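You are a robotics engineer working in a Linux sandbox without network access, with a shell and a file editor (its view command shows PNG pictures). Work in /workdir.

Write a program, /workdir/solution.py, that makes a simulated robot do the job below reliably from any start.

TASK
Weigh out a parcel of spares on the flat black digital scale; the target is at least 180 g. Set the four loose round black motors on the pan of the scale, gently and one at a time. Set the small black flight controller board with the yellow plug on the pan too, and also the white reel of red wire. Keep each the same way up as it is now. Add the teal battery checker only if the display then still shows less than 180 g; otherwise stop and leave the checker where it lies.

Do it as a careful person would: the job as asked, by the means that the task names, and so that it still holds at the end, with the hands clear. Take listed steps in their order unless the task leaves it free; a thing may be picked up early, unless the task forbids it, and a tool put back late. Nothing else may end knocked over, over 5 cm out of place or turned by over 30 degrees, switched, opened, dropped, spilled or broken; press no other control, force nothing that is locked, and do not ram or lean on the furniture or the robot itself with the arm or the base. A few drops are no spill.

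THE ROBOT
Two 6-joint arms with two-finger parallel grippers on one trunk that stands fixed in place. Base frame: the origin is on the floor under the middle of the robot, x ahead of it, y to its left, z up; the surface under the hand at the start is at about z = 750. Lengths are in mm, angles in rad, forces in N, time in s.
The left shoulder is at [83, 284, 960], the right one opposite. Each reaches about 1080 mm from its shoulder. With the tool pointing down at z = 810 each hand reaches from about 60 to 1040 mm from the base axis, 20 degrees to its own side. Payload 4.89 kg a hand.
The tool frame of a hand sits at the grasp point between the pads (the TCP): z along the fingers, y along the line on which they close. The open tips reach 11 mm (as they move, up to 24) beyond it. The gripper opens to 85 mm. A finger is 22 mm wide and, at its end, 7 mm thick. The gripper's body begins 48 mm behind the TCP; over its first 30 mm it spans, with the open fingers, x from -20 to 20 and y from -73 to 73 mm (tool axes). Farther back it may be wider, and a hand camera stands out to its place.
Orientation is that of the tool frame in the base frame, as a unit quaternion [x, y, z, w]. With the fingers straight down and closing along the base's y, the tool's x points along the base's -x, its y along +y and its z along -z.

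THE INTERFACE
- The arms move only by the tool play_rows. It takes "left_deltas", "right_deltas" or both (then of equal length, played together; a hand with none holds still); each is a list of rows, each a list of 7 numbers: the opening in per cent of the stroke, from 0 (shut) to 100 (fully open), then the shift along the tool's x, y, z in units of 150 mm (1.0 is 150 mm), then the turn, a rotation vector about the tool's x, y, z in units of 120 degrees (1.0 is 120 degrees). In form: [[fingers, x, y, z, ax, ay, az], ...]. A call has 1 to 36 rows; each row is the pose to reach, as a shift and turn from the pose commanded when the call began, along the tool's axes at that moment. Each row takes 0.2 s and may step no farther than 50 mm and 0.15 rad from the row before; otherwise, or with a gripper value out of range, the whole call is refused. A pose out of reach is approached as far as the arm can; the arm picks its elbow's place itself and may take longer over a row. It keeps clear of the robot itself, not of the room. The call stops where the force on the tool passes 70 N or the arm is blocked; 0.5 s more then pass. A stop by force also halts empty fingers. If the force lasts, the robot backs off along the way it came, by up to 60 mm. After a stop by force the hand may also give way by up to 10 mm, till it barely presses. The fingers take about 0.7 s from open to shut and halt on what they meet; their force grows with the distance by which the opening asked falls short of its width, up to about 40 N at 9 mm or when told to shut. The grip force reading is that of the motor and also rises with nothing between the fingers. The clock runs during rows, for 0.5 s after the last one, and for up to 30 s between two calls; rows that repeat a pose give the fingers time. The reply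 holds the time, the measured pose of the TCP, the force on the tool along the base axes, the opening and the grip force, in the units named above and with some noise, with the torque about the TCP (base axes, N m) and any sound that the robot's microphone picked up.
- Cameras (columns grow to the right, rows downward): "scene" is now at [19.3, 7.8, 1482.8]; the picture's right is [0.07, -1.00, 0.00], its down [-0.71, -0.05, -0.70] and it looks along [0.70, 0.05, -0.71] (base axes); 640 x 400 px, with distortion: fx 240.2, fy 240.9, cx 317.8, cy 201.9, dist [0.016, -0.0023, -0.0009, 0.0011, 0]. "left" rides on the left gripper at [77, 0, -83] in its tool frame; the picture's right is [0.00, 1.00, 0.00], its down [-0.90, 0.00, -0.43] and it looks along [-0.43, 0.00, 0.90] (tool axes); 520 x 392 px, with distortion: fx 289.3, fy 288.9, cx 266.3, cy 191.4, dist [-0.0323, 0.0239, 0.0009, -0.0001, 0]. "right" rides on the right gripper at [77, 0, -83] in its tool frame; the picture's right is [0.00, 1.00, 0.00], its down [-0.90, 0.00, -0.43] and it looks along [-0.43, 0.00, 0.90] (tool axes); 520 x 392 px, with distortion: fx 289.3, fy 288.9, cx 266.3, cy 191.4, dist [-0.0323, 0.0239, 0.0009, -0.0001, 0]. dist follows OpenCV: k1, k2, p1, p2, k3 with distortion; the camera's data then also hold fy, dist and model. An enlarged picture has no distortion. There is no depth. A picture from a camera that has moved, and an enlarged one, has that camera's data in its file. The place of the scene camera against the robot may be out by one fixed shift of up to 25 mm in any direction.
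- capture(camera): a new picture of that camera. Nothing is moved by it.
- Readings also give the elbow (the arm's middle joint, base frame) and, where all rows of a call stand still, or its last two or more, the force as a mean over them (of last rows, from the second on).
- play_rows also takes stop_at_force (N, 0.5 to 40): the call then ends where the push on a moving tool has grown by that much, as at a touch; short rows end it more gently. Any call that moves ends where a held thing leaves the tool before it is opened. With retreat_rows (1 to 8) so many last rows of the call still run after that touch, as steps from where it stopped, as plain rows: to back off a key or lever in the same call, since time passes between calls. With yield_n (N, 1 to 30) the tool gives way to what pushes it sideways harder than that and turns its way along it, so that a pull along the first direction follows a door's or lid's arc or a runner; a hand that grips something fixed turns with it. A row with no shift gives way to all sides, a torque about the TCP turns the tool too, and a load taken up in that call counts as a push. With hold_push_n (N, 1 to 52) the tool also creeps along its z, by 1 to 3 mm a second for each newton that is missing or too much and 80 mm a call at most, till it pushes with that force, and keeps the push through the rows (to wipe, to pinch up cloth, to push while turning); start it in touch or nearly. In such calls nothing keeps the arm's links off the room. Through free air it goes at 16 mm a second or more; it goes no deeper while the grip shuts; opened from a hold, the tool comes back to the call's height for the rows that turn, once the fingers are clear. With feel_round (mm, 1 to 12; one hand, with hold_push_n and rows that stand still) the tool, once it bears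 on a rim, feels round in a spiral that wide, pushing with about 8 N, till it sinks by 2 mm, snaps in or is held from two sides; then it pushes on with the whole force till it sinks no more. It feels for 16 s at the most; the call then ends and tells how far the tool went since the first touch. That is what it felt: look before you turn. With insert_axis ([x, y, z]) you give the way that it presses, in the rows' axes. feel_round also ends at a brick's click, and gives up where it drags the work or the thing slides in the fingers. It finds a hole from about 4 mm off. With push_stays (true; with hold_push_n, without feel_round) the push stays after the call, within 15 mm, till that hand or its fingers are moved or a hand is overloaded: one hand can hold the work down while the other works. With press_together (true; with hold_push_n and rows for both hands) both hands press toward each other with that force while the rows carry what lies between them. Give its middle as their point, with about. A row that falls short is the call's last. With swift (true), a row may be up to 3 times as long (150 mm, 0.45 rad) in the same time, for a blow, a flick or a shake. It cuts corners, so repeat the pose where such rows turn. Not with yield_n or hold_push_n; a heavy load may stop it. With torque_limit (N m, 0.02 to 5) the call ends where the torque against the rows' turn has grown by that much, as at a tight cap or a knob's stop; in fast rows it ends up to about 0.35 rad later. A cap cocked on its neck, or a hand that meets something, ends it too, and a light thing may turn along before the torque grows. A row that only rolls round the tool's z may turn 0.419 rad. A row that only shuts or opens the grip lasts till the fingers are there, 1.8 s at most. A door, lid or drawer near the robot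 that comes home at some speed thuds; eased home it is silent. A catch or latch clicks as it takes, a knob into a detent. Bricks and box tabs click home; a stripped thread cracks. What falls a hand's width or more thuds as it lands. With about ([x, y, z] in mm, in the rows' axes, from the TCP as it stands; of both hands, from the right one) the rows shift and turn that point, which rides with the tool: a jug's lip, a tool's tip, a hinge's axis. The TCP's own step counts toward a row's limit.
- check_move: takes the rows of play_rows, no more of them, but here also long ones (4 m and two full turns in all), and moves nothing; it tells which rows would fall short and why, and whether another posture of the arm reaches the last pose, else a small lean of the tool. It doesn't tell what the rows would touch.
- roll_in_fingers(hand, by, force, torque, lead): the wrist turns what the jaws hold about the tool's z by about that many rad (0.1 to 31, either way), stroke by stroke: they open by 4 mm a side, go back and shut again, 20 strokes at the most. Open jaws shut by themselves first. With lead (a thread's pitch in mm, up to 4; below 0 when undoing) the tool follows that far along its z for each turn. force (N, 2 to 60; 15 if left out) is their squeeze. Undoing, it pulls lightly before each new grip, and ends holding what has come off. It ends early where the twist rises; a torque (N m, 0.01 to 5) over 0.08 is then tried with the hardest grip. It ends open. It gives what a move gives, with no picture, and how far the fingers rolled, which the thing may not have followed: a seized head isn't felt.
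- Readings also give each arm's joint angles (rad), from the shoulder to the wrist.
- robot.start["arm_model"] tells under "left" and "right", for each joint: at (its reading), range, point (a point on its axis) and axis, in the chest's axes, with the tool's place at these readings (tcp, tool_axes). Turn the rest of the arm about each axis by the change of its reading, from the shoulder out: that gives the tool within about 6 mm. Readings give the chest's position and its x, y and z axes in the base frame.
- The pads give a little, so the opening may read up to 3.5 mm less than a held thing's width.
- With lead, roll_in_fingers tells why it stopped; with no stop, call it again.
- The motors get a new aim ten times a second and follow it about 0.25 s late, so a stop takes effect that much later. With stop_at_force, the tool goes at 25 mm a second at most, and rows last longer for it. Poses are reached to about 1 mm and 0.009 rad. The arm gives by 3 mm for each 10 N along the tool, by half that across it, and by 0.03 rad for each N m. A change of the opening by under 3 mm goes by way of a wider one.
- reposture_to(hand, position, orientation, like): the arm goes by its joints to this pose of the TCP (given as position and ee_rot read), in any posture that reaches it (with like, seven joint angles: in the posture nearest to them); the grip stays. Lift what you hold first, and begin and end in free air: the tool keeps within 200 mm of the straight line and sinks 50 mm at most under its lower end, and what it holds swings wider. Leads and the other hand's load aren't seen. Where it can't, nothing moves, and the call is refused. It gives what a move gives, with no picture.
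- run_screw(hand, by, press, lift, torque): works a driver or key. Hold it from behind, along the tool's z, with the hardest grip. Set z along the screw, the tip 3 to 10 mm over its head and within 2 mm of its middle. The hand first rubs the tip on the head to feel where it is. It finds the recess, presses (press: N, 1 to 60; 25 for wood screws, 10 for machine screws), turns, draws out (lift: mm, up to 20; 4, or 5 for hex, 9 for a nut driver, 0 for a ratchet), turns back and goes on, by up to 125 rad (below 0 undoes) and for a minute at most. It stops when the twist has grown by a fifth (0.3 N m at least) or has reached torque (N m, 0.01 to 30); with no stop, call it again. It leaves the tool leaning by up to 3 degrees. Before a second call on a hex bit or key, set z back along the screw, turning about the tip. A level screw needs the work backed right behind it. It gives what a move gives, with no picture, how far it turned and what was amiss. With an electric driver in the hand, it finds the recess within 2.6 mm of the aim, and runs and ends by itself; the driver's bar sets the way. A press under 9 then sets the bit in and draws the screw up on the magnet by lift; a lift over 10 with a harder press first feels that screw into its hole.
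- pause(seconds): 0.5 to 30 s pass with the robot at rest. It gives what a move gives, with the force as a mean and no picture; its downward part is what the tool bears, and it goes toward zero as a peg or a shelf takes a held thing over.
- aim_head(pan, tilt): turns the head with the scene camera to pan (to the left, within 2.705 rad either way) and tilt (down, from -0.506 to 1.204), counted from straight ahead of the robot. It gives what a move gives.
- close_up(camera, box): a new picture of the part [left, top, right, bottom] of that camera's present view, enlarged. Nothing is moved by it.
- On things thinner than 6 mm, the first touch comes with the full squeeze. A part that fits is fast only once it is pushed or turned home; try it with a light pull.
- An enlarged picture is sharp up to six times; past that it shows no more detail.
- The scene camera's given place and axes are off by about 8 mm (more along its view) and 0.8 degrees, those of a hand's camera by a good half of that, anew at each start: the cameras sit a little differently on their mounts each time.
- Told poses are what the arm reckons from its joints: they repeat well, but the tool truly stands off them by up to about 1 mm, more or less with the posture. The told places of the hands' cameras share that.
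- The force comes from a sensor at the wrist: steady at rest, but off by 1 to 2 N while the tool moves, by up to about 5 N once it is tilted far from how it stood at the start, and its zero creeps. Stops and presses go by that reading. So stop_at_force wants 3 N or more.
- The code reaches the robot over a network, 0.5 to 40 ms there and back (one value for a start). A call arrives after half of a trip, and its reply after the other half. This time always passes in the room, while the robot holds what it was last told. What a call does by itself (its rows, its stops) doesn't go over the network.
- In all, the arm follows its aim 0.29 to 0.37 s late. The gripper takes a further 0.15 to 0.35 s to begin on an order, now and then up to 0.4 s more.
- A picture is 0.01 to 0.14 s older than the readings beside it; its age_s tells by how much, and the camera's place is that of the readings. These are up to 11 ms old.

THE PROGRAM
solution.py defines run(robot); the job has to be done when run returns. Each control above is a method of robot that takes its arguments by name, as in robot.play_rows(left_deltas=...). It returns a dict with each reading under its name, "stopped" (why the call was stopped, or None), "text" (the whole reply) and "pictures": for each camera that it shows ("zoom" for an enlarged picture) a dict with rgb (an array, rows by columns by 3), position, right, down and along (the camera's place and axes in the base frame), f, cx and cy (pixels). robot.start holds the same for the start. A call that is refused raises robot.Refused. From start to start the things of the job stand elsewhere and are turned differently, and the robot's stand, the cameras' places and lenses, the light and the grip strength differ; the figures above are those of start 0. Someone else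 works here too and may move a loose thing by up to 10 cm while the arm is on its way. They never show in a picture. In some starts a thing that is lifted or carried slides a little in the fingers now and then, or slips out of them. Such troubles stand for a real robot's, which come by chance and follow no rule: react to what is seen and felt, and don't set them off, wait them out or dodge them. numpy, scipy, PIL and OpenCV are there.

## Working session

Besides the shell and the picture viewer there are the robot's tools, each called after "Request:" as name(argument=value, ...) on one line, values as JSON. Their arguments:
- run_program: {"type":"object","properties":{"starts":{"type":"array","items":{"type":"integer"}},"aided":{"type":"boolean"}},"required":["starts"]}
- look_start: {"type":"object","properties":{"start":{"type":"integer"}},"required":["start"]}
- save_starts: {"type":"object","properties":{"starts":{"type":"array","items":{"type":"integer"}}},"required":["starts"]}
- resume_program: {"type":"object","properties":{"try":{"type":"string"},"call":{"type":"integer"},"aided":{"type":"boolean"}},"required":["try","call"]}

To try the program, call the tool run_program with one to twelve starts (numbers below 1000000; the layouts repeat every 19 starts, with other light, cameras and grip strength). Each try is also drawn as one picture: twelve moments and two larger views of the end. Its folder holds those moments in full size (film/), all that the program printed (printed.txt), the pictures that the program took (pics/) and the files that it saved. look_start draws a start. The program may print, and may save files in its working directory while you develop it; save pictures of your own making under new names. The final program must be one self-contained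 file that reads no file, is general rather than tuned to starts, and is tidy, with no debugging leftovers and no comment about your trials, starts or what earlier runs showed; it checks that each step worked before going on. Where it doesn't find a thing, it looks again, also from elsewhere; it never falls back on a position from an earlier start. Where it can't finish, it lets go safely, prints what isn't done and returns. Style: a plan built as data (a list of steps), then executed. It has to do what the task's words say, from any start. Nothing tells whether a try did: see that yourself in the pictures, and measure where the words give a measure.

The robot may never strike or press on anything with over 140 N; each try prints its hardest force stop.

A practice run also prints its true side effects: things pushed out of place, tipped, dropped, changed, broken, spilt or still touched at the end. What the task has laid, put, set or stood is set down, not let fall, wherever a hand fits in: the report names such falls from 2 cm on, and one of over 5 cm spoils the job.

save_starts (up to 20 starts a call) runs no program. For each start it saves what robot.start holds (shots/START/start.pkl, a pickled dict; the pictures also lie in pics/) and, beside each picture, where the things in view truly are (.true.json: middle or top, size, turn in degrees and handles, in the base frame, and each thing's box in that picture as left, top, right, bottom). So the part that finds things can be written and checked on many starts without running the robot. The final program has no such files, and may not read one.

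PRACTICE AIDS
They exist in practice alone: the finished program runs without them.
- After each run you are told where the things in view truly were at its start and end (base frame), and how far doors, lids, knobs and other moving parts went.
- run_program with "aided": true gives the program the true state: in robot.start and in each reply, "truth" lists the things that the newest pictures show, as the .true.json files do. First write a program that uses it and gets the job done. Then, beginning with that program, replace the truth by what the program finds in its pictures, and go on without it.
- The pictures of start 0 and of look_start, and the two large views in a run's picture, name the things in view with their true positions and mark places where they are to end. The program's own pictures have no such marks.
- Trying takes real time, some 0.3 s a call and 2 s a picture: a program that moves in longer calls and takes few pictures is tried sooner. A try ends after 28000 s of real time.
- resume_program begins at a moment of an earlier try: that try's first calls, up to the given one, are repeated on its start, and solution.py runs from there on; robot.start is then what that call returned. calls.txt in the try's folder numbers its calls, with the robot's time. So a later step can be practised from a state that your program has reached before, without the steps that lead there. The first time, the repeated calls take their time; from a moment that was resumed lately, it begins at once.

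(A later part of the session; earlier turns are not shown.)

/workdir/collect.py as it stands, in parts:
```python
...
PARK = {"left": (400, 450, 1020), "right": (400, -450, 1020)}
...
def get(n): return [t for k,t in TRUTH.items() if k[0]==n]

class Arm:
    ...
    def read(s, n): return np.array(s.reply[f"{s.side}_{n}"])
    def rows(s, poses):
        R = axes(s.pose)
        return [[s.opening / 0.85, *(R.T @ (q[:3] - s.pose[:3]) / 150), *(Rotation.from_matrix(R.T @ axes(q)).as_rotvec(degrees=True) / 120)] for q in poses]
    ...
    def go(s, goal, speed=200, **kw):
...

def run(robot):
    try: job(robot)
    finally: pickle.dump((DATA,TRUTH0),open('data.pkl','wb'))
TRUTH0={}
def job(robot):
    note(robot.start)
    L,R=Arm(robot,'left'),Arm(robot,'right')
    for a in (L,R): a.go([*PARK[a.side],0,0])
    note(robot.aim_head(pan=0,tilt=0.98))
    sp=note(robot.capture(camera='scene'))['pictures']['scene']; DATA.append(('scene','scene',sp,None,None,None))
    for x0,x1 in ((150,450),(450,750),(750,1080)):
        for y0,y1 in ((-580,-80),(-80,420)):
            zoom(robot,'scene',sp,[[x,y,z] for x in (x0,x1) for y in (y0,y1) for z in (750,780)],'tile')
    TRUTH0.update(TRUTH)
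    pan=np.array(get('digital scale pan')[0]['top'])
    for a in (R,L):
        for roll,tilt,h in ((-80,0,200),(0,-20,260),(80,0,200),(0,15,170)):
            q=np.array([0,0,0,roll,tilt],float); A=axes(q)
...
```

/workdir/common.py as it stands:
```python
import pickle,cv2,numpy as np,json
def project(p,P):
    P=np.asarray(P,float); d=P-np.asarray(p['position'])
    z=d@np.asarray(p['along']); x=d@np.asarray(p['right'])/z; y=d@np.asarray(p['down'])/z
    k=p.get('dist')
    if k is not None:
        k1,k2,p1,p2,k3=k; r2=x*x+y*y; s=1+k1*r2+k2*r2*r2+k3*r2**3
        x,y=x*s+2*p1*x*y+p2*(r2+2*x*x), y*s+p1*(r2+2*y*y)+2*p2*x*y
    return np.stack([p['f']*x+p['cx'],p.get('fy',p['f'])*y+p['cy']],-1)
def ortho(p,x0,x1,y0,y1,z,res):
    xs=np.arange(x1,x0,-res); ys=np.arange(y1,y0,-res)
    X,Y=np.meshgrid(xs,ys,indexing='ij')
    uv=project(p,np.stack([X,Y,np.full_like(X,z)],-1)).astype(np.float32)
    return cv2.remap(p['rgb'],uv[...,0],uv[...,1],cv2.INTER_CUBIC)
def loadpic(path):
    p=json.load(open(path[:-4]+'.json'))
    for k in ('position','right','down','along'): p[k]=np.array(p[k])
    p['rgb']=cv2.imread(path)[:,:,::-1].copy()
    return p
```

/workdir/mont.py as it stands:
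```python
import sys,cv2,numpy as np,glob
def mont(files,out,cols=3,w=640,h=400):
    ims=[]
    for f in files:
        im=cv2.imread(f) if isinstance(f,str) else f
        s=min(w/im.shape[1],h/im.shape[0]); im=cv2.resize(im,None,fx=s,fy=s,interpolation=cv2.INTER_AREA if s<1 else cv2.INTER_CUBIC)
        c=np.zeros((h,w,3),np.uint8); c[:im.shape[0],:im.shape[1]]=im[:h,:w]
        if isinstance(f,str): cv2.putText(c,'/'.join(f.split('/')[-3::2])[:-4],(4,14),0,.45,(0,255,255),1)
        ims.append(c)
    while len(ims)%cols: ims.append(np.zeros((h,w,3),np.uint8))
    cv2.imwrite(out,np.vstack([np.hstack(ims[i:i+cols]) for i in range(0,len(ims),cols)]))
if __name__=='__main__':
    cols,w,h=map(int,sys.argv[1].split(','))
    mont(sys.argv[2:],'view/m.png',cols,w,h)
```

Request:
run_program(starts=[3,1,15,13], aided=true)

```text
start 3: the program crashed; ended at 182 s after 115 calls; force stops 0; side effects: none; picture: runs/005_start3/film.png
truly, at the start (base frame, mm): wire reel middle [361.0, -376.0, 764.0], turned 16.0 degrees; digital scale pan top [590.0, 165.0, 768.0], turned 0.0 degrees; flight controller board middle [1009.0, 120.0, 754.0], turned -158.0 degrees; spare motor middle [310.0, 172.0, 752.0], turned -6.0 degrees; power supply switch middle [809.0, -339.0, 866.0], turned to -18.0 degrees (shut -18.0, open 18.0); voltage dial middle [776.0, -339.0, 786.0], turned to -100.0 degrees (shut -100.0, open 100.0); red battery wire middle [679.0, -324.0, 758.0]; black battery wire middle [678.0, -313.0, 758.0]; blue pack's plug middle [723.0, -316.0, 754.0], turned -87.0 degrees; red battery wire middle [678.0, -275.0, 758.0]; pitch stick middle [639.0, -184.0, 804.0], turned to 0.0 degrees (shut -25.0, open 25.0); bench power supply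 middle [848.0, -340.0, 802.0], turned -91.0 degrees; black battery wire middle [679.0, -265.0, 758.0]; test lead socket middle [663.0, -355.0, 754.0], turned -90.0 degrees; battery pack middle [608.0, -322.0, 766.0], turned 3.0 degrees; red pack's plug middle [723.0, -273.0, 754.0], turned -94.0 degrees
truly, at the end (base frame, mm): wire reel middle [361.0, -376.0, 764.0], turned 16.0 degrees; digital scale pan top [590.0, 165.0, 768.0], turned 0.0 degrees; flight controller board middle [974.0, 121.0, 754.0], turned 177.0 degrees; spare motor middle [455.0, -165.0, 752.0], turned 47.0 degrees; lens cap middle [943.0, 208.0, 773.0], turned 29.0 degrees; yellow-trimmed mini camera middle [948.0, 180.0, 760.0], turned 34.0 degrees; black power lead middle [1001.0, 141.0, 756.0]; red power lead middle [998.0, 146.0, 754.0]; long mini camera middle [943.0, 208.0, 762.0], turned 29.0 degrees; controller's yellow plug middle [1025.0, 162.0, 753.0], turned -57.0 degrees; braided camera cable middle [891.0, 146.0, 751.0]; plain mini camera middle [925.0, 229.0, 760.0], turned 38.0 degrees; braided camera cable middle [883.0, 171.0, 752.0]; braided camera cable middle [862.0, 200.0, 751.0]; finned video transmitter middle [831.0, 99.0, 757.0], turned 33.0 degrees; fan-cooled video transmitter middle [813.0, 131.0, 758.0], turned 38.0 degrees
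truly, parts that move: power supply switch turns from -18 (shut) to 18 (open) degrees: -18 at the start, -18 to -18 on the way, -18 at the end; voltage dial turns from -100 (shut) to 100 (open) degrees: -100 at the start, -100 to -100 on the way, -100 at the end; pitch stick turns from -25 (shut) to 25 (open) degrees: 0 at the start, 0 to 0 on the way, 0 at the end; spare motor's bell turns from 0 (shut) to 360 (open) degrees: 0 at the start, 0 to 0.2 on the way, 0.2 at the end; rear right motor turns from 0 (shut) to 360 (open) degrees: -0 at the start, -0 to -0 on the way, -0 at the end; digital scale tare button slides from 0 (shut) to 2 (open) mm: -0 at the start, -0 to -0 on the way, -0 at the end; throttle stick turns from -25 (shut) to 25 (open) degrees: -25 at the start, -25 to -25 on the way, -25 at the end; arm switch turns from -18 (shut) to 18 (open) degrees: -18 at the start, -18 to -18 on the way, -18 at the end
8  115.1  825.2  112.    35. ] [1001.6  115.5  825.1] None 156.1 [-0.9  2.4  1.8] 46.5 0.1 []
left [1001.8  115.1  785.2  112.    35. ] [1001.3  115.7  785.1] None 157.6 [-0.8  2.6  1.8] 46.5 0.0 []
left [1001.8  115.1  770.2  112.    35. ] [1001.4  115.6  774.2] TOUCH 160.9 [-1.   2.2  2.9] 46.5 0.1 []
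left [1001.8  115.1  776.7  112.    35. ] [1001.4  115.7  776.2] None 162.4 [-0.9  2.7  1.4] 46.5 0.1 []
left [1001.8  115.1  776.7  112.    35. ] [1001.4  115.7  776.2] None 164.2 [-0.6  2.7  1.7] 33.2 23.4 []
left [1001.8  115.1  846.7  112.    35. ] [1001.5  115.7  846.4] None 165.9 [-1.3  2.6  1.1] 33.2 23.0 []
left [ 633.3  168.3  846.7 -135.    35. ] [964.4 121.2 846.5] None 167.7 [-0.9  1.9  1.2] 33.2 23.0 []
left [ 633.3  168.3  804.7 -135.    35. ] [965.1 121.1 804.6] None 169.3 [-1.2  1.3  2. ] 33.2 22.2 []
left [ 633.3  168.3  788.7 -135.    35. ] [964.7 121.  788.7] None 174.0 [-1.2  1.8  2.3] 33.2 23.3 []
left [ 633.3  168.3  788.7 -135.    35. ] [964.7 121.  788.7] None 175.9 [-1.5  1.9  2.3] 42.3 0.0 []
left [ 633.3  168.3  880.  -135.    35. ] [962.2 121.1 879.7] None 177.9 [-0.5  2.   1.5] 42.3 0.1 []
left [ 633.3  168.3  900.  -135.    35. ] [962.2 121.1 879.8] None 178.8 [-0.6  1.9  1.3] 42.3 0.1 []
left [600. 135. 940.   0.   0.] [962.7 150.3 903.2] None 181.8 [ 0.5  1.5 -0.6] 84.7 0.2 []
Traceback (most recent call last):
  File "solution.py", line 82, in run
    try: job(robot)
         ~~~^^^^^^^
  File "solution.py", line 148, in job
    put(L,[q[0],q[1],r],dz,42); L.z(900); L.opening=85; check(L,'b')
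                                                        ~~~~~^^^^^^^
  File "solution.py", line 104, in check
    zoom(robot,a.side,p,[pan+[i*40,-104+j*25,0] for i in (-1,1) for j in (-1,1)],'display')
    ~~~~^^^^^^^^^^^^^^^^^^^^^^^^^^^^^^^^^^^^^^^^^^^^^^^^^^^^^^^^^^^^^^^^^^^^^^^^^^^^^^^^^^^
  File "solution.py", line 79, in zoom
    r=note(robot.close_up(camera=cam,box=box)); DATA.append((tag,cam,r['pictures']['zoom'],None,None,r.get('truth')))
           ~~~~~~~~~~~~~~^^^^^^^^^^^^^^^^^^^^
Refused: 490 is not a number from 0 to 392

start 1: the program ran to its end; ended at 212 s after 130 calls; force stops 0; side effects: none; picture: runs/005_start1/film.png
truly, at the start (base frame, mm): wire reel middle [453.0, -178.0, 764.0], turned -164.0 degrees; digital scale pan top [540.0, 165.0, 768.0], turned 0.0 degrees; flight controller board middle [924.0, 98.0, 754.0], turned 50.0 degrees; spare motor middle [292.0, 53.0, 752.0], turned -36.0 degrees; blue prop nut middle [651.0, 398.0, 789.0], turned -90.0 degrees; yellow propeller middle [647.0, 410.0, 784.0], turned -90.0 degrees; rear right motor middle [651.0, 398.0, 772.0], turned to -0.0 degrees (shut 0.0, open 360.0); pitch stick middle [589.0, -184.0, 804.0], turned to 0.0 degrees (shut -25.0, open 25.0); green prop nut middle [715.0, 281.0, 789.0], turned -90.0 degrees; front battery strap middle [746.0, 382.0, 796.0], turned to 0.0 degrees (shut -20.0, open 20.0); radio power switch middle [559.0, -143.0, 799.0], turned to -18.0 degrees (shut -18.0, open 18.0); pink propeller middle [699.0, 280.0, 784.0], turned -90.0 degrees; arm switch middle [615.0, -85.0, 799.0], turned to -18.0 degrees (shut -18.0, open 18.0); throttle stick middle [571.0, -98.0, 802.0], turned to -25.0 degrees (shut -25.0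, open 25.0); drone's battery socket middle [688.0, 488.0, 791.0], turned 61.0 degrees; pitch stick gimbal middle [589.0, -184.0, 786.0], turned to -0.0 degrees (shut -22.0, open 22.0)
truly, at the end (base frame, mm): wire reel middle [580.0, 129.0, 782.0], turned -74.0 degrees; digital scale pan top [540.0, 165.0, 768.0], turned 0.0 degrees; flight controller board middle [502.0, 172.0, 772.0], turned 137.0 degrees; spare motor middle [591.0, 218.0, 770.0], turned -144.0 degrees; spare motor middle [557.0, 218.0, 770.0], turned 75.0 degrees; spare motor middle [523.0, 218.0, 770.0], turned -23.0 degrees; spare motor middle [489.0, 219.0, 770.0], turned -46.0 degrees; flux brush middle [525.0, -476.0, 758.0], turned 88.0 degrees; battery pack middle [558.0, -322.0, 766.0], turned 3.0 degrees; speed controller board middle [600.0, -510.0, 753.0], turned -82.0 degrees; spare motor's bell middle [489.0, 219.0, 780.0], turned to -0.1 degrees (shut 0.0, open 360.0); blue prop nut middle [651.0, 398.0, 789.0], turned -90.0 degrees; yellow propeller middle [647.0, 410.0, 784.0], turned -90.0 degrees; battery pack middle [560.0, -265.0, 764.0], turned -4.0 degrees; test lead socket middle [613.0, -355.0, 754.0], turned -90.0 degrees; spare motor's bell middle [523.0, 218.0, 780.0], turned to 0.0 degrees (shut 0.0, open 360.0)
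truly, parts that move: rear right motor turns from 0 (shut) to 360 (open) degrees: -0 at the start, -0 to -0 on the way, -0 at the end; pitch stick turns from -25 (shut) to 25 (open) degrees: 0 at the start, 0 to 0 on the way, 0 at the end; front battery strap turns from -20 (shut) to 20 (open) degrees: 0 at the start, 0 to 0 on the way, 0 at the end; radio power switch turns from -18 (shut) to 18 (open) degrees: -18 at the start, -18 to -18 on the way, -18 at the end; arm switch turns from -18 (shut) to 18 (open) degrees: -18 at the start, -18 to -18 on the way, -18 at the end; throttle stick turns from -25 (shut) to 25 (open) degrees: -25 at the start, -25 to -25 on the way, -25 at the end; pitch stick gimbal turns from -22 (shut) to 22 (open) degrees: -0 at the start, -0 to -0 on the way, -0 at the end; throttle stick gimbal turns from -22 (shut) to 22 (open) degrees: -0 at the start, -0 to -0 on the way, -0 at the end
.  111.  773.8] TOUCH 152.1 [ 0.1 -0.9  1.2] 45.9 0.1 []
left [ 924.1  111.3  776.3 -130.    15. ] [923.9 111.  776.4] None 153.6 [-0.2 -1.1  0. ] 45.9 0.0 []
left [ 924.1  111.3  776.3 -130.    15. ] [923.9 111.  776.5] None 155.4 [-0.2 -1.   0.4] 34.4 30.6 []
left [ 924.1  111.3  846.3 -130.    15. ] [924.  111.  846.2] None 157.1 [-0.4 -0.8 -0.3] 34.4 30.2 []
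left [490.8 174.2 846.3 -45.   15. ] [490.1 174.  846. ] None 161.4 [ 0.4  0.3 -0.4] 34.4 31.1 []
left [490.8 174.2 804.3 -45.   15. ] [490.1 174.  804.1] None 163.0 [0.4 0.8 0.4] 34.4 30.8 []
left [490.8 174.2 788.3 -45.   15. ] [490.1 174.2 794.1] TOUCH 166.5 [-0.2  0.4  0.9] 34.4 30.5 []
left [490.8 174.2 794.1 -45.   15. ] [490.1 174.2 794.1] None 168.4 [-0.1  0.6  0.4] 42.3 0.1 []
left [490.8 174.2 880.  -45.   15. ] [490.3 174.  880.2] None 170.2 [ 0.   0.4 -0.1] 42.3 0.0 []
left [490.8 174.2 900.  -45.   15. ] [490.4 174.1 899.7] None 171.7 [ 0.5  0.5 -0.3] 42.3 0.1 []
left [550. 135. 940.   0.   0.] [549.7 134.5 940.1] None 174.1 [-0.3  0.2 -0.6] 85.1 0.1 []
left [ 400.  450. 1020.    0.    0.] [ 399.3  450.2 1020.1] None 177.2 [ 0.  -0.2 -0.6] 85.1 0.0 []
right [ 473. -178.  900.    0.    0.] [ 473.2 -177.6  899.6] None 180.1 [-0.5  1.1 -0.3] 85.1 0.0 []
right [ 453. -178.  812.    0.    0.] [ 452.9 -178.   812. ] None 181.9 [0.2 1.1 0. ] 78.4 0.2 []
right [ 453. -178.  771.    0.    0.] [ 453.3 -177.9  771. ] None 184.4 [-0.3  0.1  0. ] 78.1 0.0 []
right [ 453. -178.  771.    0.    0.] [ 453.3 -177.9  771.1] None 186.2 [-0.6  0.   0. ] 59.6 30.5 []
right [ 453. -178.  830.    0.    0.] [ 453.2 -177.9  830. ] None 187.9 [ 0.6  0.4 -1.4] 59.6 30.5 []
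right [580. 129. 830.  90.   0.] [580.5 128.6 829.6] None 191.5 [-0.4  0.8 -0.4] 59.6 30.6 []
right [580. 129. 799.  90.   0.] [580.4 128.5 798.8] None 193.0 [-0.3  0.3 -0.9] 59.6 30.7 []
right [580. 129. 783.  90.   0.] [580.6 128.7 789.2] TOUCH 196.4 [-0.1  0.7  0.9] 59.6 29.9 []
right [580.  129.  789.2  90.    0. ] [580.6 128.7 789.2] None 198.3 [-0.3  0.6  0.8] 70.0 0.0 []
right [580. 129. 880.  90.   0.] [580.5 128.6 880. ] None 200.1 [ 0.2  0.8 -0.7] 70.0 0.0 []
right [580. 129. 900.  90.   0.] [580.6 128.8 900. ] None 201.6 [-0.8  0.1 -0.4] 70.0 0.1 []
right [550. 135. 940.   0.   0.] [550.6 134.7 939.7] None 205.2 [ 0.2  1.  -0.4] 84.8 0.0 []
right [ 320. -190.  900.    0.    0.] [ 319.8 -189.9  899.3] None 208.7 [0. 1. 0.] 84.8 0.1 []
right [ 400. -450. 1020.    0.    0.] [ 399.1 -450.1 1020.4] None 211.6 [ 0.5  0.9 -0.8] 84.8 0.1 []

start 15: the program ran to its end; ended at 210 s after 128 calls; force stops 0; side effects: none; picture: runs/005_start15/film.png
truly, at the start (base frame, mm): wire reel middle [322.0, -407.0, 764.0], turned 17.0 degrees; digital scale pan top [490.0, 115.0, 768.0], turned 0.0 degrees; flight controller board middle [916.0, 186.0, 754.0], turned -91.0 degrees; spare motor middle [326.0, -106.0, 752.0], turned 162.0 degrees; spare motor middle [245.0, -21.0, 752.0], turned 83.0 degrees; spare motor middle [252.0, 21.0, 752.0], turned 123.0 degrees; spare motor middle [243.0, 66.0, 752.0], turned -78.0 degrees; pitch stick middle [539.0, -234.0, 804.0], turned to 0.0 degrees (shut -25.0, open 25.0); radio power switch middle [509.0, -193.0, 799.0], turned to -18.0 degrees (shut -18.0, open 18.0); throttle stick middle [521.0, -148.0, 802.0], turned to -25.0 degrees (shut -25.0, open 25.0); pitch stick gimbal middle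 [539.0, -234.0, 786.0], turned to -0.0 degrees (shut -22.0, open 22.0); throttle stick gimbal middle [529.0, -147.0, 786.0], turned to -0.0 degrees (shut -22.0, open 22.0); radio controller middle [546.0, -189.0, 769.0], turned -84.0 degrees; battery pack middle [510.0, -315.0, 764.0], turned -4.0 degrees; green prop nut middle [665.0, 231.0, 789.0], turned -90.0 degrees; pink propeller middle [649.0, 230.0, 784.0], turned -90.0 degrees
truly, at the end (base frame, mm): wire reel middle [322.0, -407.0, 764.0], turned 17.0 degrees; digital scale pan top [490.0, 115.0, 768.0], turned 0.0 degrees; flight controller board middle [523.0, 124.0, 772.0], turned -47.0 degrees; spare motor middle [541.0, 168.0, 770.0], turned 168.0 degrees; spare motor middle [507.0, 169.0, 770.0], turned 5.0 degrees; spare motor middle [472.0, 168.0, 770.0], turned 43.0 degrees; spare motor middle [439.0, 168.0, 770.0], turned 1.0 degrees; battery pack middle [508.0, -372.0, 766.0], turned 3.0 degrees; flux brush middle [475.0, -526.0, 758.0], turned 88.0 degrees; blue prop nut middle [601.0, 348.0, 789.0], turned -90.0 degrees; yellow propeller middle [597.0, 360.0, 784.0], turned -90.0 degrees; drone's battery socket middle [638.0, 438.0, 791.0], turned 61.0 degrees; rear right motor middle [601.0, 348.0, 772.0], turned to -0.0 degrees (shut 0.0, open 360.0); battery pack middle [510.0, -315.0, 764.0], turned -4.0 degrees; test lead socket middle [563.0, -405.0, 754.0], turned -90.0 degrees; speed controller board middle [550.0, -560.0, 753.0], turned -82.0 degrees
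truly, parts that move: pitch stick turns from -25 (shut) to 25 (open) degrees: 0 at the start, 0 to 0 on the way, 0 at the end; radio power switch turns from -18 (shut) to 18 (open) degrees: -18 at the start, -18 to -18 on the way, -18 at the end; throttle stick turns from -25 (shut) to 25 (open) degrees: -25 at the start, -25 to -25 on the way, -25 at the end; pitch stick gimbal turns from -22 (shut) to 22 (open) degrees: -0 at the start, -0 to -0 on the way, -0 at the end; throttle stick gimbal turns from -22 (shut) to 22 (open) degrees: -0 at the start, -0 to -0 on the way, -0 at the end; charger start key slides from 0 (shut) to 2 (open) mm: -0 at the start, -0 to -0 on the way, -0 at the end; digital scale tare button slides from 0 (shut) to 2 (open) mm: -0 at the start, -0 to -0 on the way, -0 at the end; arm switch turns from -18 (shut) to 18 (open) degrees: -18 at the start, -18 to -18 on the way, -18 at the end
[924.3 177.4 768.1  -1.    0. ] [923.5 177.  770.8] TOUCH 150.8 [-0.8 -0.1  0.8] 45.9 0.1 []
left [924.3 177.4 773.3  -1.    0. ] [923.4 176.8 772.8] None 152.2 [0.2 0.2 0.4] 45.9 0.1 []
left [924.3 177.4 773.3  -1.    0. ] [923.4 176.7 772.9] None 154.0 [-0.1  0.3  0.3] 32.7 38.8 []
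left [924.3 177.4 843.3  -1.    0. ] [923.8 176.6 843.3] None 155.6 [ 0.1 -0.1 -0.2] 32.7 38.9 []
left [538.  123.  843.3  45.    0. ] [537.4 123.2 843. ] None 159.6 [ 0.2  0.3 -0.1] 32.7 38.2 []
left [538.  123.  801.3  45.    0. ] [537.4 122.9 801.8] None 161.2 [0.3 0.1 0.6] 32.7 39.0 []
left [538.  123.  785.3  45.    0. ] [537.  123.  791.1] TOUCH 165.0 [0.  0.3 1.1] 32.7 38.4 []
left [538.  123.  791.1  45.    0. ] [537.  123.  791.1] None 167.0 [-0.2  0.6  0.5] 42.1 0.1 []
left [538. 123. 880.  45.   0.] [537.1 123.  879.9] None 168.8 [-0.2 -0.1  0.1] 42.1 0.0 []
left [538. 123. 900.  45.   0.] [537.3 122.9 899.8] None 170.2 [0.3 0.  0.4] 42.1 0.0 []
left [500.  85. 940.   0.   0.] [499.9  84.8 940. ] None 172.6 [-0.2  0.5  0.1] 85.3 0.1 []
left [ 400.  450. 1020.    0.    0.] [ 400.6  450.3 1020.2] None 175.8 [ 0.4  0.  -0.5] 85.3 0.1 []
right [ 342. -407.  900.    0.    0.] [ 341.5 -406.8  900.9] None 177.8 [-0.6 -0.3  0.5] 85.3 0.0 []
right [ 322. -407.  812.    0.    0.] [ 321.5 -407.2  813. ] None 179.5 [ 0.4 -0.4  0. ] 78.3 0.0 []
right [ 322. -407.  771.    0.    0.] [ 321.8 -407.1  803.1] None 180.7 [-0.6 -0.5  0.3] 78.0 0.2 []
right [ 322. -407.  771.    0.    0.] [ 321.9 -407.1  803.1] None 183.1 [ 0.  -0.4  0.4] 0.0 28.6 []
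right [ 322. -407.  830.    0.    0.] [ 321.6 -406.9  862. ] None 184.7 [-0.2 -0.3  0.4] 0.0 28.6 []
right [450.  79. 830.  90.   0.] [451.   79.2 861.8] None 189.3 [-0.5 -0.4  0. ] 0.0 28.5 []
right [450.  79. 799.  90.   0.] [450.9  79.2 830.8] None 190.7 [-0.8 -0.4  0. ] 0.0 28.5 []
right [450.  79. 783.  90.   0.] [450.9  79.  815.1] None 195.3 [ 0.2 -1.   0.2] 0.0 28.5 []
right [450.  79. 783.  90.   0.] [450.9  79.  815.1] None 197.4 [-0.1 -0.8  0.1] 70.5 0.0 []
right [450.  79. 880.  90.   0.] [450.9  78.9 911.9] None 199.2 [-0.2  0.  -0.1] 70.5 0.0 []
right [450.  79. 900.  90.   0.] [450.9  78.7 931.6] None 200.6 [-0.2 -0.2  0.2] 70.5 0.0 []
right [500.  85. 940.   0.   0.] [501.3  85.  972. ] None 204.2 [-0.3  0.2  0.1] 85.3 0.1 []
right [ 270. -240.  900.    0.    0.] [ 270.7 -239.6  931.5] None 207.6 [-0.2 -0.1  0.5] 85.3 0.1 []
right [ 400. -450. 1020.    0.    0.] [ 399.8 -450.2 1051.7] None 210.2 [-0.4  0.4 -0.1] 85.3 0.0 []

start 13: the program ran to its end; ended at 219 s after 128 calls; force stops 0; side effects: none; picture: runs/005_start13/film.png
truly, at the start (base frame, mm): wire reel middle [257.0, -271.0, 764.0], turned 101.0 degrees; digital scale pan top [540.0, 215.0, 768.0], turned 0.0 degrees; flight controller board middle [937.0, 172.0, 754.0], turned 166.0 degrees; spare motor middle [423.0, 116.0, 752.0], turned -97.0 degrees; blue prop nut middle [651.0, 448.0, 789.0], turned -90.0 degrees; yellow propeller middle [647.0, 460.0, 784.0], turned -90.0 degrees; front battery strap middle [746.0, 432.0, 796.0], turned to 0.0 degrees (shut -20.0, open 20.0); rear right motor middle [651.0, 448.0, 772.0], turned to -0.0 degrees (shut 0.0, open 360.0); drone's battery socket middle [688.0, 538.0, 791.0], turned 61.0 degrees;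 rear battery strap middle [749.0, 470.0, 786.0], turned to 0.0 degrees (shut -20.0, open 20.0); black drone power wire middle [711.0, 520.0, 781.0]; red drone power wire middle [708.0, 520.0, 778.0]; green prop nut middle [715.0, 331.0, 789.0], turned -90.0 degrees; pink propeller middle [699.0, 330.0, 784.0], turned -90.0 degrees; racing drone middle [751.0, 451.0, 782.0], turned 28.0 degrees; front right motor middle [715.0, 331.0, 772.0], turned to -0.0 degrees (shut 0.0, open 360.0)
truly, at the end (base frame, mm): wire reel middle [257.0, -271.0, 764.0], turned 101.0 degrees; digital scale pan top [540.0, 215.0, 768.0], turned 0.0 degrees; flight controller board middle [505.0, 220.0, 772.0], turned 133.0 degrees; spare motor middle [523.0, 267.0, 770.0], turned -98.0 degrees; spare motor middle [489.0, 268.0, 770.0], turned 128.0 degrees; spare motor middle [591.0, 268.0, 770.0], turned -34.0 degrees; spare motor middle [557.0, 268.0, 770.0], turned 10.0 degrees; spare motor's bell middle [489.0, 268.0, 780.0], turned to -0.0 degrees (shut 0.0, open 360.0); spare motor's bell middle [523.0, 267.0, 780.0], turned to -0.3 degrees (shut 0.0, open 360.0); spare motor's bell middle [557.0, 268.0, 780.0], turned to 0.0 degrees (shut 0.0, open 360.0); flux brush middle [525.0, -426.0, 758.0], turned 88.0 degrees; blue prop nut middle [651.0, 448.0, 789.0], turned -90.0 degrees; yellow propeller middle [647.0, 460.0, 784.0], turned -90.0 degrees; rear right motor middle [651.0, 448.0, 772.0], turned to -0.0 degrees (shut 0.0, open 360.0); spare motor's bell middle [591.0, 268.0, 780.0], turned to 0.0 degrees (shut 0.0, open 360.0); red power lead middle [540.0, 220.0, 772.0]
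truly, parts that move: front battery strap turns from -20 (shut) to 20 (open) degrees: 0 at the start, 0 to 0 on the way, 0 at the end; rear right motor turns from 0 (shut) to 360 (open) degrees: -0 at the start, -0 to -0 on the way, -0 at the end; rear battery strap turns from -20 (shut) to 20 (open) degrees: 0 at the start, 0 to 0 on the way, 0 at the end; front right motor turns from 0 (shut) to 360 (open) degrees: -0 at the start, -0 to -0 on the way, -0 at the end; pitch stick turns from -25 (shut) to 25 (open) degrees: 0 at the start, 0 to 0 on the way, 0 at the end; pitch stick gimbal turns from -22 (shut) to 22 (open) degrees: -0 at the start, -0 to -0 on the way, -0 at the end; throttle stick turns from -25 (shut) to 25 (open) degrees: -25 at the start, -25 to -25 on the way, -25 at the end; throttle stick gimbal turns from -22 (shut) to 22 (open) degrees: -0 at the start, -0 to -0 on the way, -0 at the end
 []
left [926.7 165.8 768.1 -14.    0. ] [926.7 165.4 771.7] TOUCH 156.8 [0.2 0.6 0.7] 46.0 0.0 []
left [926.7 165.8 774.2 -14.    0. ] [926.6 165.6 773.6] None 158.3 [-0.1  0.1  0. ] 46.0 0.1 []
left [926.7 165.8 774.2 -14.    0. ] [926.6 165.6 773.8] None 160.2 [0.  0.4 0.6] 35.2 41.1 []
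left [926.7 165.8 844.2 -14.    0. ] [925.9 165.2 843.6] None 161.9 [ 0.5  0.1 -0.1] 35.2 41.0 []
left [492.  223.  844.2 -45.    0. ] [491.9 223.1 843.4] None 166.2 [ 0.7  0.1 -0.1] 35.2 40.8 []
left [492.  223.  802.2 -45.    0. ] [491.6 222.7 802. ] None 167.9 [0.2 0.1 0.2] 35.2 41.0 []
left [492.  223.  786.2 -45.    0. ] [491.8 222.7 791.8] TOUCH 171.5 [0.2 0.5 0.4] 35.2 40.7 []
left [492.  223.  791.8 -45.    0. ] [491.8 222.7 791.9] None 173.4 [0.3 0.4 0.5] 42.0 0.1 []
left [492. 223. 880. -45.   0.] [491.8 222.8 880.1] None 175.3 [-0.2  0.7  0.2] 42.0 0.0 []
left [492. 223. 900. -45.   0.] [491.6 222.8 900.2] None 176.8 [-0.1  0.6  0.1] 42.0 0.0 []
left [550. 185. 940.   0.   0.] [550.  184.6 939.6] None 179.3 [-0.1  1.   0.2] 85.2 0.0 []
left [ 400.  450. 1020.    0.    0.] [ 399.8  450.  1019.8] None 182.3 [0.1 0.7 0.2] 85.2 0.0 []
right [ 277. -271.  900.    0.    0.] [ 277.  -270.3  900.8] None 185.0 [-0.3 -1.1 -0.8] 85.2 0.0 []
right [ 257. -271.  812.    0.    0.] [ 259.6 -270.5  824.1] None 186.7 [-0.5 -0.5  0. ] 78.4 0.2 []
right [ 257. -271.  771.    0.    0.] [ 259.5 -270.2  823.3] None 187.7 [ 0.  -0.3  0.2] 78.4 0.0 []
right [ 257. -271.  771.    0.    0.] [ 259.5 -270.2  823.3] None 190.2 [-0.4  0.   0.1] 0.0 32.0 []
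right [ 257. -271.  830.    0.    0.] [ 258.6 -270.5  881.9] None 191.8 [-0.7 -0.7 -0.5] 0.0 32.8 []
right [580. 179. 830.  90.   0.] [582.9 179.1 881.7] None 197.0 [-0.4 -0.7 -0.7] 0.0 33.3 []
right [580. 179. 799.  90.   0.] [583.  179.3 851.1] None 198.5 [-0.6 -0.6  0. ] 0.0 32.6 []
right [580. 179. 783.  90.   0.] [582.8 179.1 834.9] None 203.2 [-0.2 -0.8  0. ] 0.0 32.5 []
right [580. 179. 783.  90.   0.] [582.8 179.1 834.8] None 205.5 [ 0.  -0.5  0.3] 70.0 0.0 []
right [580. 179. 880.  90.   0.] [582.8 179.1 932. ] None 207.4 [-0.1 -0.3 -1.2] 70.0 0.2 []
right [580. 179. 900.  90.   0.] [582.7 179.1 951.7] None 208.9 [-0.3 -0.5 -1.2] 70.0 0.0 []
right [550. 185. 940.   0.   0.] [553.2 184.5 991.3] None 212.6 [ 0.  -0.9 -0.7] 85.2 0.2 []
right [ 320. -140.  900.    0.    0.] [ 322.1 -140.   952.1] None 216.2 [0.2 0.9 0. ] 85.2 0.0 []
right [ 400. -450. 1020.    0.    0.] [ 402.5 -450.  1071.4] None 219.3 [-0.1  0.1 -0.6] 85.2 0.1 []
```

```bash
cd /workdir; ls runs/005_start3; python3 - <<'EOF'
s=open('collect.py').read()
base=s[:s.index('def run(robot)')]
open('solution.py','w').write(base+'''
def run(robot):
    f=open('log.txt','w')
    L,R=Arm(robot,'left'),Arm(robot,'right')
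    for a in (L,R): a.go([*PARK[a.side],0,0])
    def chk(a,*poses):
        way=[];p=a.pose
        for b in poses:
            n=max(1,math.ceil(abs(b[3]-p[3])/60)); way+=[p+(np.array(b)-p)*(k+1)/n for k in range(n)]; p=np.array(b,float)
        return robot.check_move(**{a.side+"_deltas":[[float(v) for v in q] for q in a.rows(way)]})['text']
    for a in (R,L):
      for roll in (0,90,-90):
        for x in (200,250,300,350,400):
            for y in range(-550,351,100):
                print(a.side,roll,x,y,chk(a,[x,y,900,roll,0],[x,y,768,roll,0]),file=f)
    f.close()
''')
EOF
grep -n "846.7" runs/005_start3/printed.txt | head -3; grep "board grip" runs/005_*/printed.txt; grep -n -v -E "None|TOUCH" runs/005_*/printed.txt | cut -c1-200 | head
```

```text
calls.txt
data.pkl
film
film.png
pics
printed.txt
solution.py
67:left [1001.8  115.1  846.7  112.    35. ] [1001.5  115.7  846.4] None 165.9 [-1.3  2.6  1.1] 33.2 23.0 []
68:left [ 633.3  168.3  846.7 -135.    35. ] [964.4 121.2 846.5] None 167.7 [-0.9  1.9  1.2] 33.2 23.0 []
runs/005_start1/printed.txt:board grip [ 924.0841267   111.30101271  775.12528345 -130.           15.        ]
runs/005_start13/printed.txt:board grip [926.71399239 165.8195431  773.06416636 -14.           0.        ]
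runs/005_start15/printed.txt:board grip [924.33590045 177.3679224  773.06416636  -1.           0.        ]
runs/005_start3/printed.txt:board grip [1001.81041053  115.14367838  775.20239983  112.           35.        ]
runs/005_start1/printed.txt:12:[array([441., -73., 752.]), array([419.,  24., 752.]), array([292.,  53., 752.]), array([353., 204., 752.])]
runs/005_start1/printed.txt:60:board grip [ 924.0841267   111.30101271  775.12528345 -130.           15.        ]
runs/005_start13/printed.txt:12:[array([302., 171., 752.]), array([380., 198., 752.]), array([423., 116., 752.]), array([312.,  61., 752.])]
runs/005_start13/printed.txt:60:board grip [926.71399239 165.8195431  773.06416636 -14.           0.        ]
runs/005_start15/printed.txt:12:[array([ 326., -106.,  752.]), array([245., -21., 752.]), array([252.,  21., 752.]), array([243.,  66., 752.])]
runs/005_start15/printed.txt:60:board grip [924.33590045 177.3679224  773.06416636  -1.           0.        ]
runs/005_start3/printed.txt:12:[array([ 377., -120.,  752.]), array([328.,  85., 752.]), array([310., 172., 752.]), array([496., -24., 752.])]
runs/005_start3/printed.txt:60:board grip [1001.81041053  115.14367838  775.20239983  112.           35.        ]
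runs/005_start3/printed.txt:75:Traceback (most recent call last):
runs/005_start3/printed.txt:76:  File "<frozen runpy>", line 203, in _run_module_as_main
```

Request:
run_program(starts=[15])

```text
start 15: the program ran to its end; ended at 6 s after 302 calls; force stops 0; side effects: none; picture: runs/006_start15/film.png
truly, at the start (base frame, mm): wire reel middle [322.0, -407.0, 764.0], turned 17.0 degrees; digital scale pan top [490.0, 115.0, 768.0], turned 0.0 degrees; flight controller board middle [916.0, 186.0, 754.0], turned -91.0 degrees; spare motor middle [326.0, -106.0, 752.0], turned 162.0 degrees; spare motor middle [245.0, -21.0, 752.0], turned 83.0 degrees; spare motor middle [252.0, 21.0, 752.0], turned 123.0 degrees; spare motor middle [243.0, 66.0, 752.0], turned -78.0 degrees; pitch stick middle [539.0, -234.0, 804.0], turned to 0.0 degrees (shut -25.0, open 25.0); radio power switch middle [509.0, -193.0, 799.0], turned to -18.0 degrees (shut -18.0, open 18.0); throttle stick middle [521.0, -148.0, 802.0], turned to -25.0 degrees (shut -25.0, open 25.0); pitch stick gimbal middle [539.0, -234.0, 786.0], turned to -0.0 degrees (shut -22.0, open 22.0); throttle stick gimbal middle [529.0, -147.0, 786.0], turned to -0.0 degrees (shut -22.0, open 22.0); radio controller middle [546.0, -189.0, 769.0], turned -84.0 degrees; battery pack middle [510.0, -315.0, 764.0], turned -4.0 degrees; green prop nut middle [665.0, 231.0, 789.0], turned -90.0 degrees; pink propeller middle [649.0, 230.0, 784.0], turned -90.0 degrees
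truly, at the end (base frame, mm): wire reel middle [322.0, -407.0, 764.0], turned 17.0 degrees; digital scale pan top [490.0, 115.0, 768.0], turned 0.0 degrees; flight controller board middle [916.0, 186.0, 754.0], turned -91.0 degrees; spare motor middle [326.0, -106.0, 752.0], turned 162.0 degrees; spare motor middle [245.0, -21.0, 752.0], turned 83.0 degrees; spare motor middle [252.0, 21.0, 752.0], turned 123.0 degrees; spare motor middle [243.0, 66.0, 752.0], turned -78.0 degrees; battery pack middle [508.0, -372.0, 766.0], turned 3.0 degrees; flux brush middle [475.0, -526.0, 758.0], turned 88.0 degrees; battery pack middle [510.0, -315.0, 764.0], turned -4.0 degrees; test lead socket middle [563.0, -405.0, 754.0], turned -90.0 degrees; blue prop nut middle [601.0, 348.0, 789.0], turned -90.0 degrees; speed controller board middle [550.0, -560.0, 753.0], turned -82.0 degrees; yellow propeller middle [597.0, 360.0, 784.0], turned -90.0 degrees; red battery wire middle [579.0, -374.0, 758.0]; power board middle [585.0, -490.0, 753.0], turned -102.0 degrees
truly, parts that move: pitch stick turns from -25 (shut) to 25 (open) degrees: 0 at the start, 0 to 0 on the way, 0 at the end; radio power switch turns from -18 (shut) to 18 (open) degrees: -18 at the start, -18 to -18 on the way, -18 at the end; throttle stick turns from -25 (shut) to 25 (open) degrees: -25 at the start, -25 to -25 on the way, -25 at the end; pitch stick gimbal turns from -22 (shut) to 22 (open) degrees: -0 at the start, -0 to -0 on the way, -0 at the end; throttle stick gimbal turns from -22 (shut) to 22 (open) degrees: -0 at the start, -0 to -0 on the way, -0 at the end; charger start key slides from 0 (shut) to 2 (open) mm: -0 at the start, -0 to -0 on the way, -0 at the end
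left [ 400.  450. 1020.    0.    0.] [ 400.3  450.4 1020.3] None 2.6 [0.2 0.3 0.1] 85.3 0.1 []
right [ 400. -450. 1020.    0.    0.] [ 399.7 -450.4 1020.3] None 5.4 [-0.6 -0.1 -0.1] 85.3 0.1 []
```

```bash
cd /workdir; python3 - <<'EOF'
import re,collections
L=[l.strip().split(' ',4) for l in open('runs/006_start15/log.txt')]
d=collections.defaultdict(list); why=collections.Counter()
for s,r,x,y,t in L:
    m=re.findall(r'short by ([\d.]+)',t)
    d[s,r,x].append('   .' if not m else '%4.0f'%float(m[-1]))
    why[re.sub(r'[\d.]+','#',t)[:230]]+=1
print('y',list(range(-550,351,100)))
for k,v in d.items(): print('%-6s%4s%4s'%k,' '.join(v))
for k,v in why.most_common(6): print(v,k)
EOF
ls runs/005_start15/film; python3 mont.py 2,800,500 runs/005_start15/film/*10*.png runs/005_start15/film/*08*.png  runs/005_start3/film/*11*.png runs/005_start3/film/*10*.png
```

```text
y [-550, -450, -350, -250, -150, -50, 50, 150, 250, 350]
right    0 200   52   66   61  127    .    .    .    .   65  158
right    0 250   77    9   16   48    .    .    .    .   42  124
right    0 300    .   65   55    .    .    .    .    .    .    .
right    0 350    .    .    .    .    .    .    .    .    .    .
right    0 400    .    .    .    .    .    .    .    .    .   10
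right   90 200    7   78   85   85   44   44   44   44   61  161
right   90 250   77  127   19   48    .    .    .    .   28  119
right   90 300    .   65   55    .    .    .    .    .    .    .
right   90 350    .    .    .    .    .    .    .    .    .    .
right   90 400    .    .    .    .    .    .    .    .    .   11
right  -90 200   48   68   53   85   44   44   44   98   72  130
right  -90 250   77   13   10   48    .    .    .    .   21  100
right  -90 300    .   65   55    .    .    .    .    .    .    .
right  -90 350    .    .    .    .    .    .    .    .    .    .
right  -90 400    .    .    .    .    .    .    .    .    .   11
left     0 200  329  245  158   63    .    .    .    .  128   61
left     0 250  206  192  124   42    .    .    .    .   48   16
left     0 300  193   54   91    .    .    .    .    .    .   55
left     0 350  192   88    .    .    .    .    .    .    .    .
left     0 400  206  109   10    .    .    .    .    .    .    .
left    90 200  293  212  130   72   96   43   44   44   85   53
left    90 250  233  175  100   23    .    .    .    .   48   10
left    90 300  193   54    .    .    .    .    .    .    .   55
left    90 350  192   88    .    .    .    .    .    .    .    .
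left    90 400  206  109   10    .    .    .    .    .    .    .
left   -90 200  330  250  161   61   43   43   44   44   85   85
left   -90 250  205  190  119   28    .    .    .    .   48   19
left   -90 300  193   54    .    .    .    .    .    .    .   55
left   -90 350  192   88    .    .    .    .    .    .    .    .
left   -90 400  206  109   10    .    .    .    .    .    .    .
178 every row is in reach
23 left hand would fall short: row #, # (row #: the arm would meet the other arm; short by # mm and # rad; no clear posture reaches the last pose from here)
9 right hand would fall short: row # (row #: the arm would meet the robot's body; short by # mm and # rad; no clear posture reaches the last pose from here)
9 left hand would fall short: row #, # (row #: the arm would meet the other arm; short by # mm and # rad; another posture of the arm reaches the last pose)
9 left hand would fall short: row # (row #: the arm would meet the robot's body; short by # mm and # rad; no clear posture reaches the last pose from here)
8 right hand would fall short: row # (row #: the arm would meet the robot's body; short by # mm and # rad; another posture of the arm reaches the last pose)
00_0s.png
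01_14s.png
02_28s.png
03_46s.png
04_64s.png
05_77s.png
06_93s.png
07_107s.png
08_131s.png
09_160s.png
10_178s.png
11_210s.png
```

View /workdir/runs/005_start15/film.png

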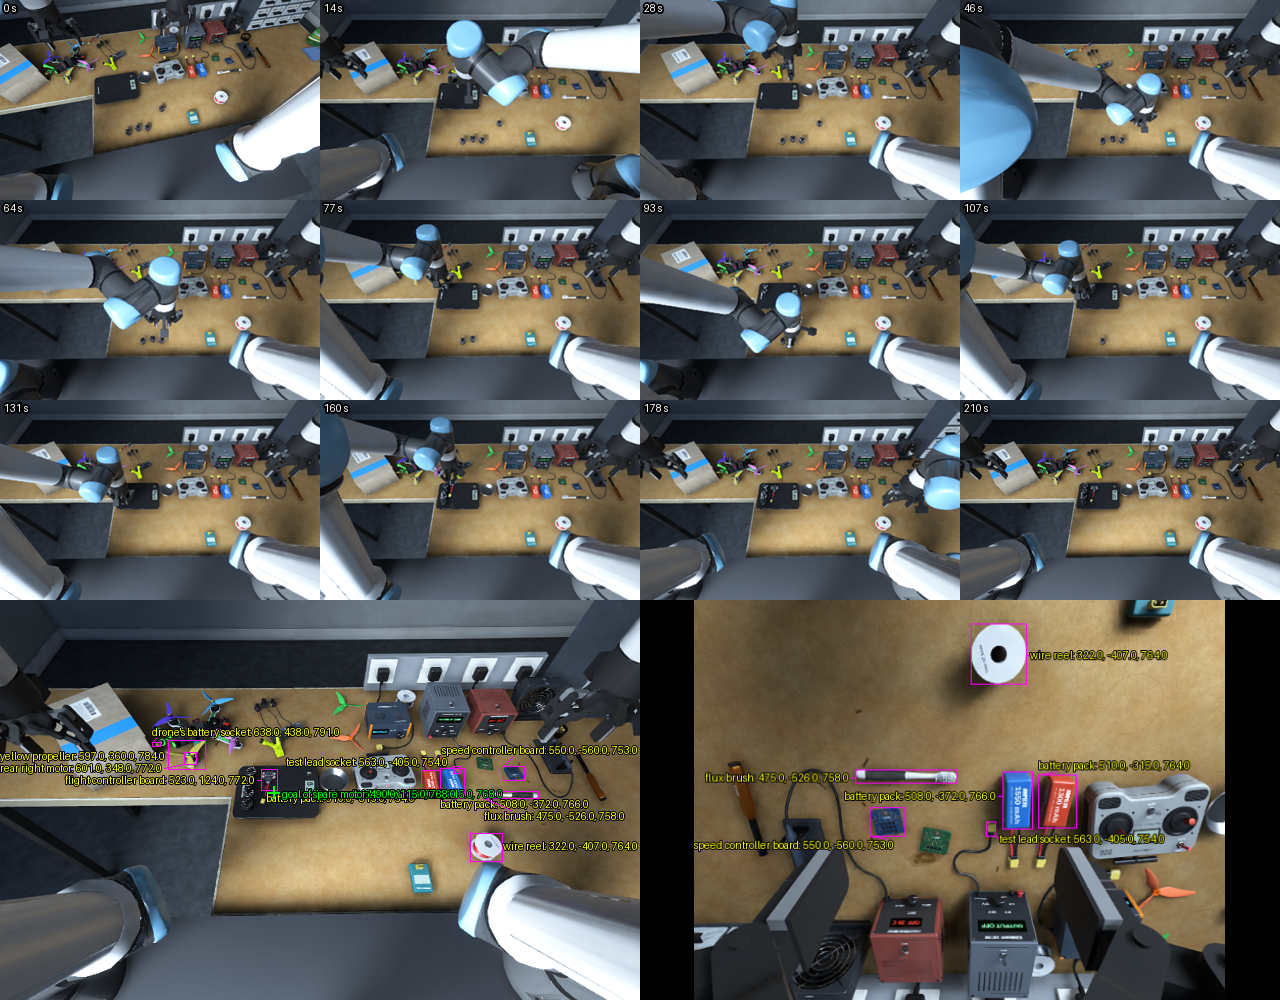

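```bash
cd /workdir; cat > t_cal.py <<'EOF'
from common import *
import sys,glob,time,itertools
from scipy.spatial.transform import Rotation
from scipy.optimize import least_squares
def rays(p,uv):
    K=np.array([[p['f'],0,p['cx']],[0,p.get('fy',p['f']),p['cy']],[0,0,1]])
    xy=cv2.undistortPoints(np.asarray(uv,float).reshape(-1,1,2),K,np.array(p.get('dist',np.zeros(5)),float)).reshape(-1,2)
    return np.c_[xy,np.ones(len(xy))]
def frame(p): return np.array([p['right'],p['down'],p['along']]).T
def calib(pics,c):
    sift=cv2.SIFT_create(contrastThreshold=0.015); F=[]
    res=.8; H=220
    for p in pics:
        im=ortho(p,c[0]-H,c[0]+H,c[1]-H,c[1]+H,760,res)
        k,d=sift.detectAndCompute(cv2.cvtColor(im,cv2.COLOR_RGB2GRAY),None)
        q=np.array([a.pt for a in k]); P=np.c_[c[0]+H-q[:,1]*res,c[1]+H-q[:,0]*res,np.full(len(q),760)]
        F.append((P,rays(p,project(p,P)),d))
    M=[]
    for i,j in itertools.combinations(range(len(pics)),2):
        for a,b in cv2.BFMatcher().knnMatch(F[i][2],F[j][2],k=2):
            if a.distance<.8*b.distance and np.linalg.norm(F[i][0][a.queryIdx]-F[j][0][a.trainIdx])<35:
                M.append((i,j,*F[i][1][a.queryIdx],*F[j][1][a.trainIdx]))
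    M=np.array(M); I,J=M[:,0].astype(int),M[:,1].astype(int)
    A=np.array([frame(p) for p in pics]); O=np.array([p['position'] for p in pics])
    def geo(x):
        B=A@Rotation.from_rotvec(x[3:]/500).as_matrix(); o=O+A@x[:3]
        a=np.einsum('nij,nj->ni',B[I],M[:,2:5]); b=np.einsum('nij,nj->ni',B[J],M[:,5:8])
        n=np.cross(a,b); nn=np.linalg.norm(n,axis=1); d=o[J]-o[I]
        t=(np.cross(d,b)*n).sum(1)/nn**2
        return (d*n).sum(1)/nn,o[I]+a*t[:,None]
    x=np.zeros(6)
    for s in (3,.4): x=least_squares(lambda x:np.r_[geo(x)[0],x*.02],x,loss='cauchy',f_scale=s).x
    r,P=geo(x); ok=abs(r)<.8
    h,e=np.histogram(P[ok,2],np.arange(740.5,800,1))
    print(len(M),ok.sum(),np.round(x,1),'med',np.round(np.median(abs(r)),2),' '.join(f'{int(a+.5)}:{b}' for a,b in zip(e,h) if b>ok.sum()*.03))
    return x
def fix(p,x):
    A=frame(p); B=A@Rotation.from_rotvec(x[3:]/500).as_matrix()
    return {**p,'position':p['position']+A@x[:3],'right':B[:,0],'down':B[:,1],'along':B[:,2]}
if __name__=='__main__':
  for f in sorted(glob.glob('runs/005*/data.pkl')):
    D,T=pickle.load(open(f,'rb')); pan=np.array(T['digital scale pan',0]['top'])
    X={}
    for side in ('left','right'):
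        X[side]=calib([d[2] for d in D if d[0]=='calib' and d[1]==side],pan+[0,-90,0])
    pickle.dump(X,open(f.replace('data','cal'),'wb'))
  from mont import mont
  mont([d[2]['rgb'][:,:,::-1] for d in D if d[0] in('tile',)]+[d[2]['rgb'][:,:,::-1] for d in D if d[0] in('calib',)][4:]+[d[2]['rgb'][:,:,::-1] for d in D if d[0] in('pan','display')][2:4],'view/m.png',4,440,300)
EOF
time python3 t_cal.py
```

```text
413 310 [ 1.  -0.9  3.4  0.5 -4.7  0.9] med 0.23 749:12 750:16 751:10 767:39 768:85 769:12 771:20 787:16 788:22
585 467 [-2.3  4.1  6.1  0.2  1.9  0. ] med 0.19 749:21 750:112 751:50 767:18 768:79 769:47 770:19 788:20
240 178 [-1.3 -1.6  1.6 -5.7 -0.1 -0.3] med 0.28 766:8 767:32 768:41 769:20 770:9
293 197 [-0.4  0.7  0.9  1.5  1.9  2.2] med 0.31 750:6 767:13 768:61 769:19 770:12 771:11 787:6
444 338 [ 4.9  0.   2.4  2.4  1.4 -1.2] med 0.23 748:23 749:77 750:14 766:13 767:64 768:22 787:32
414 309 [ 5.4  1.2 -3.   0.5  3.8 -1.6] med 0.27 749:20 750:35 767:20 768:75 769:24 771:22 788:20
349 266 [-2.6 -0.4 -1.2  0.1 -5.5 -1.3] med 0.32 749:11 750:9 767:47 768:65 769:15 770:13 771:14 786:9
303 209 [ 0.2 -2.5  0.6 -5.2  3.  -4.1] med 0.33 767:8 768:41 769:38 770:17 771:9 772:7
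real	0m3.387s
user	0m4.005s
sys	0m0.401s
```

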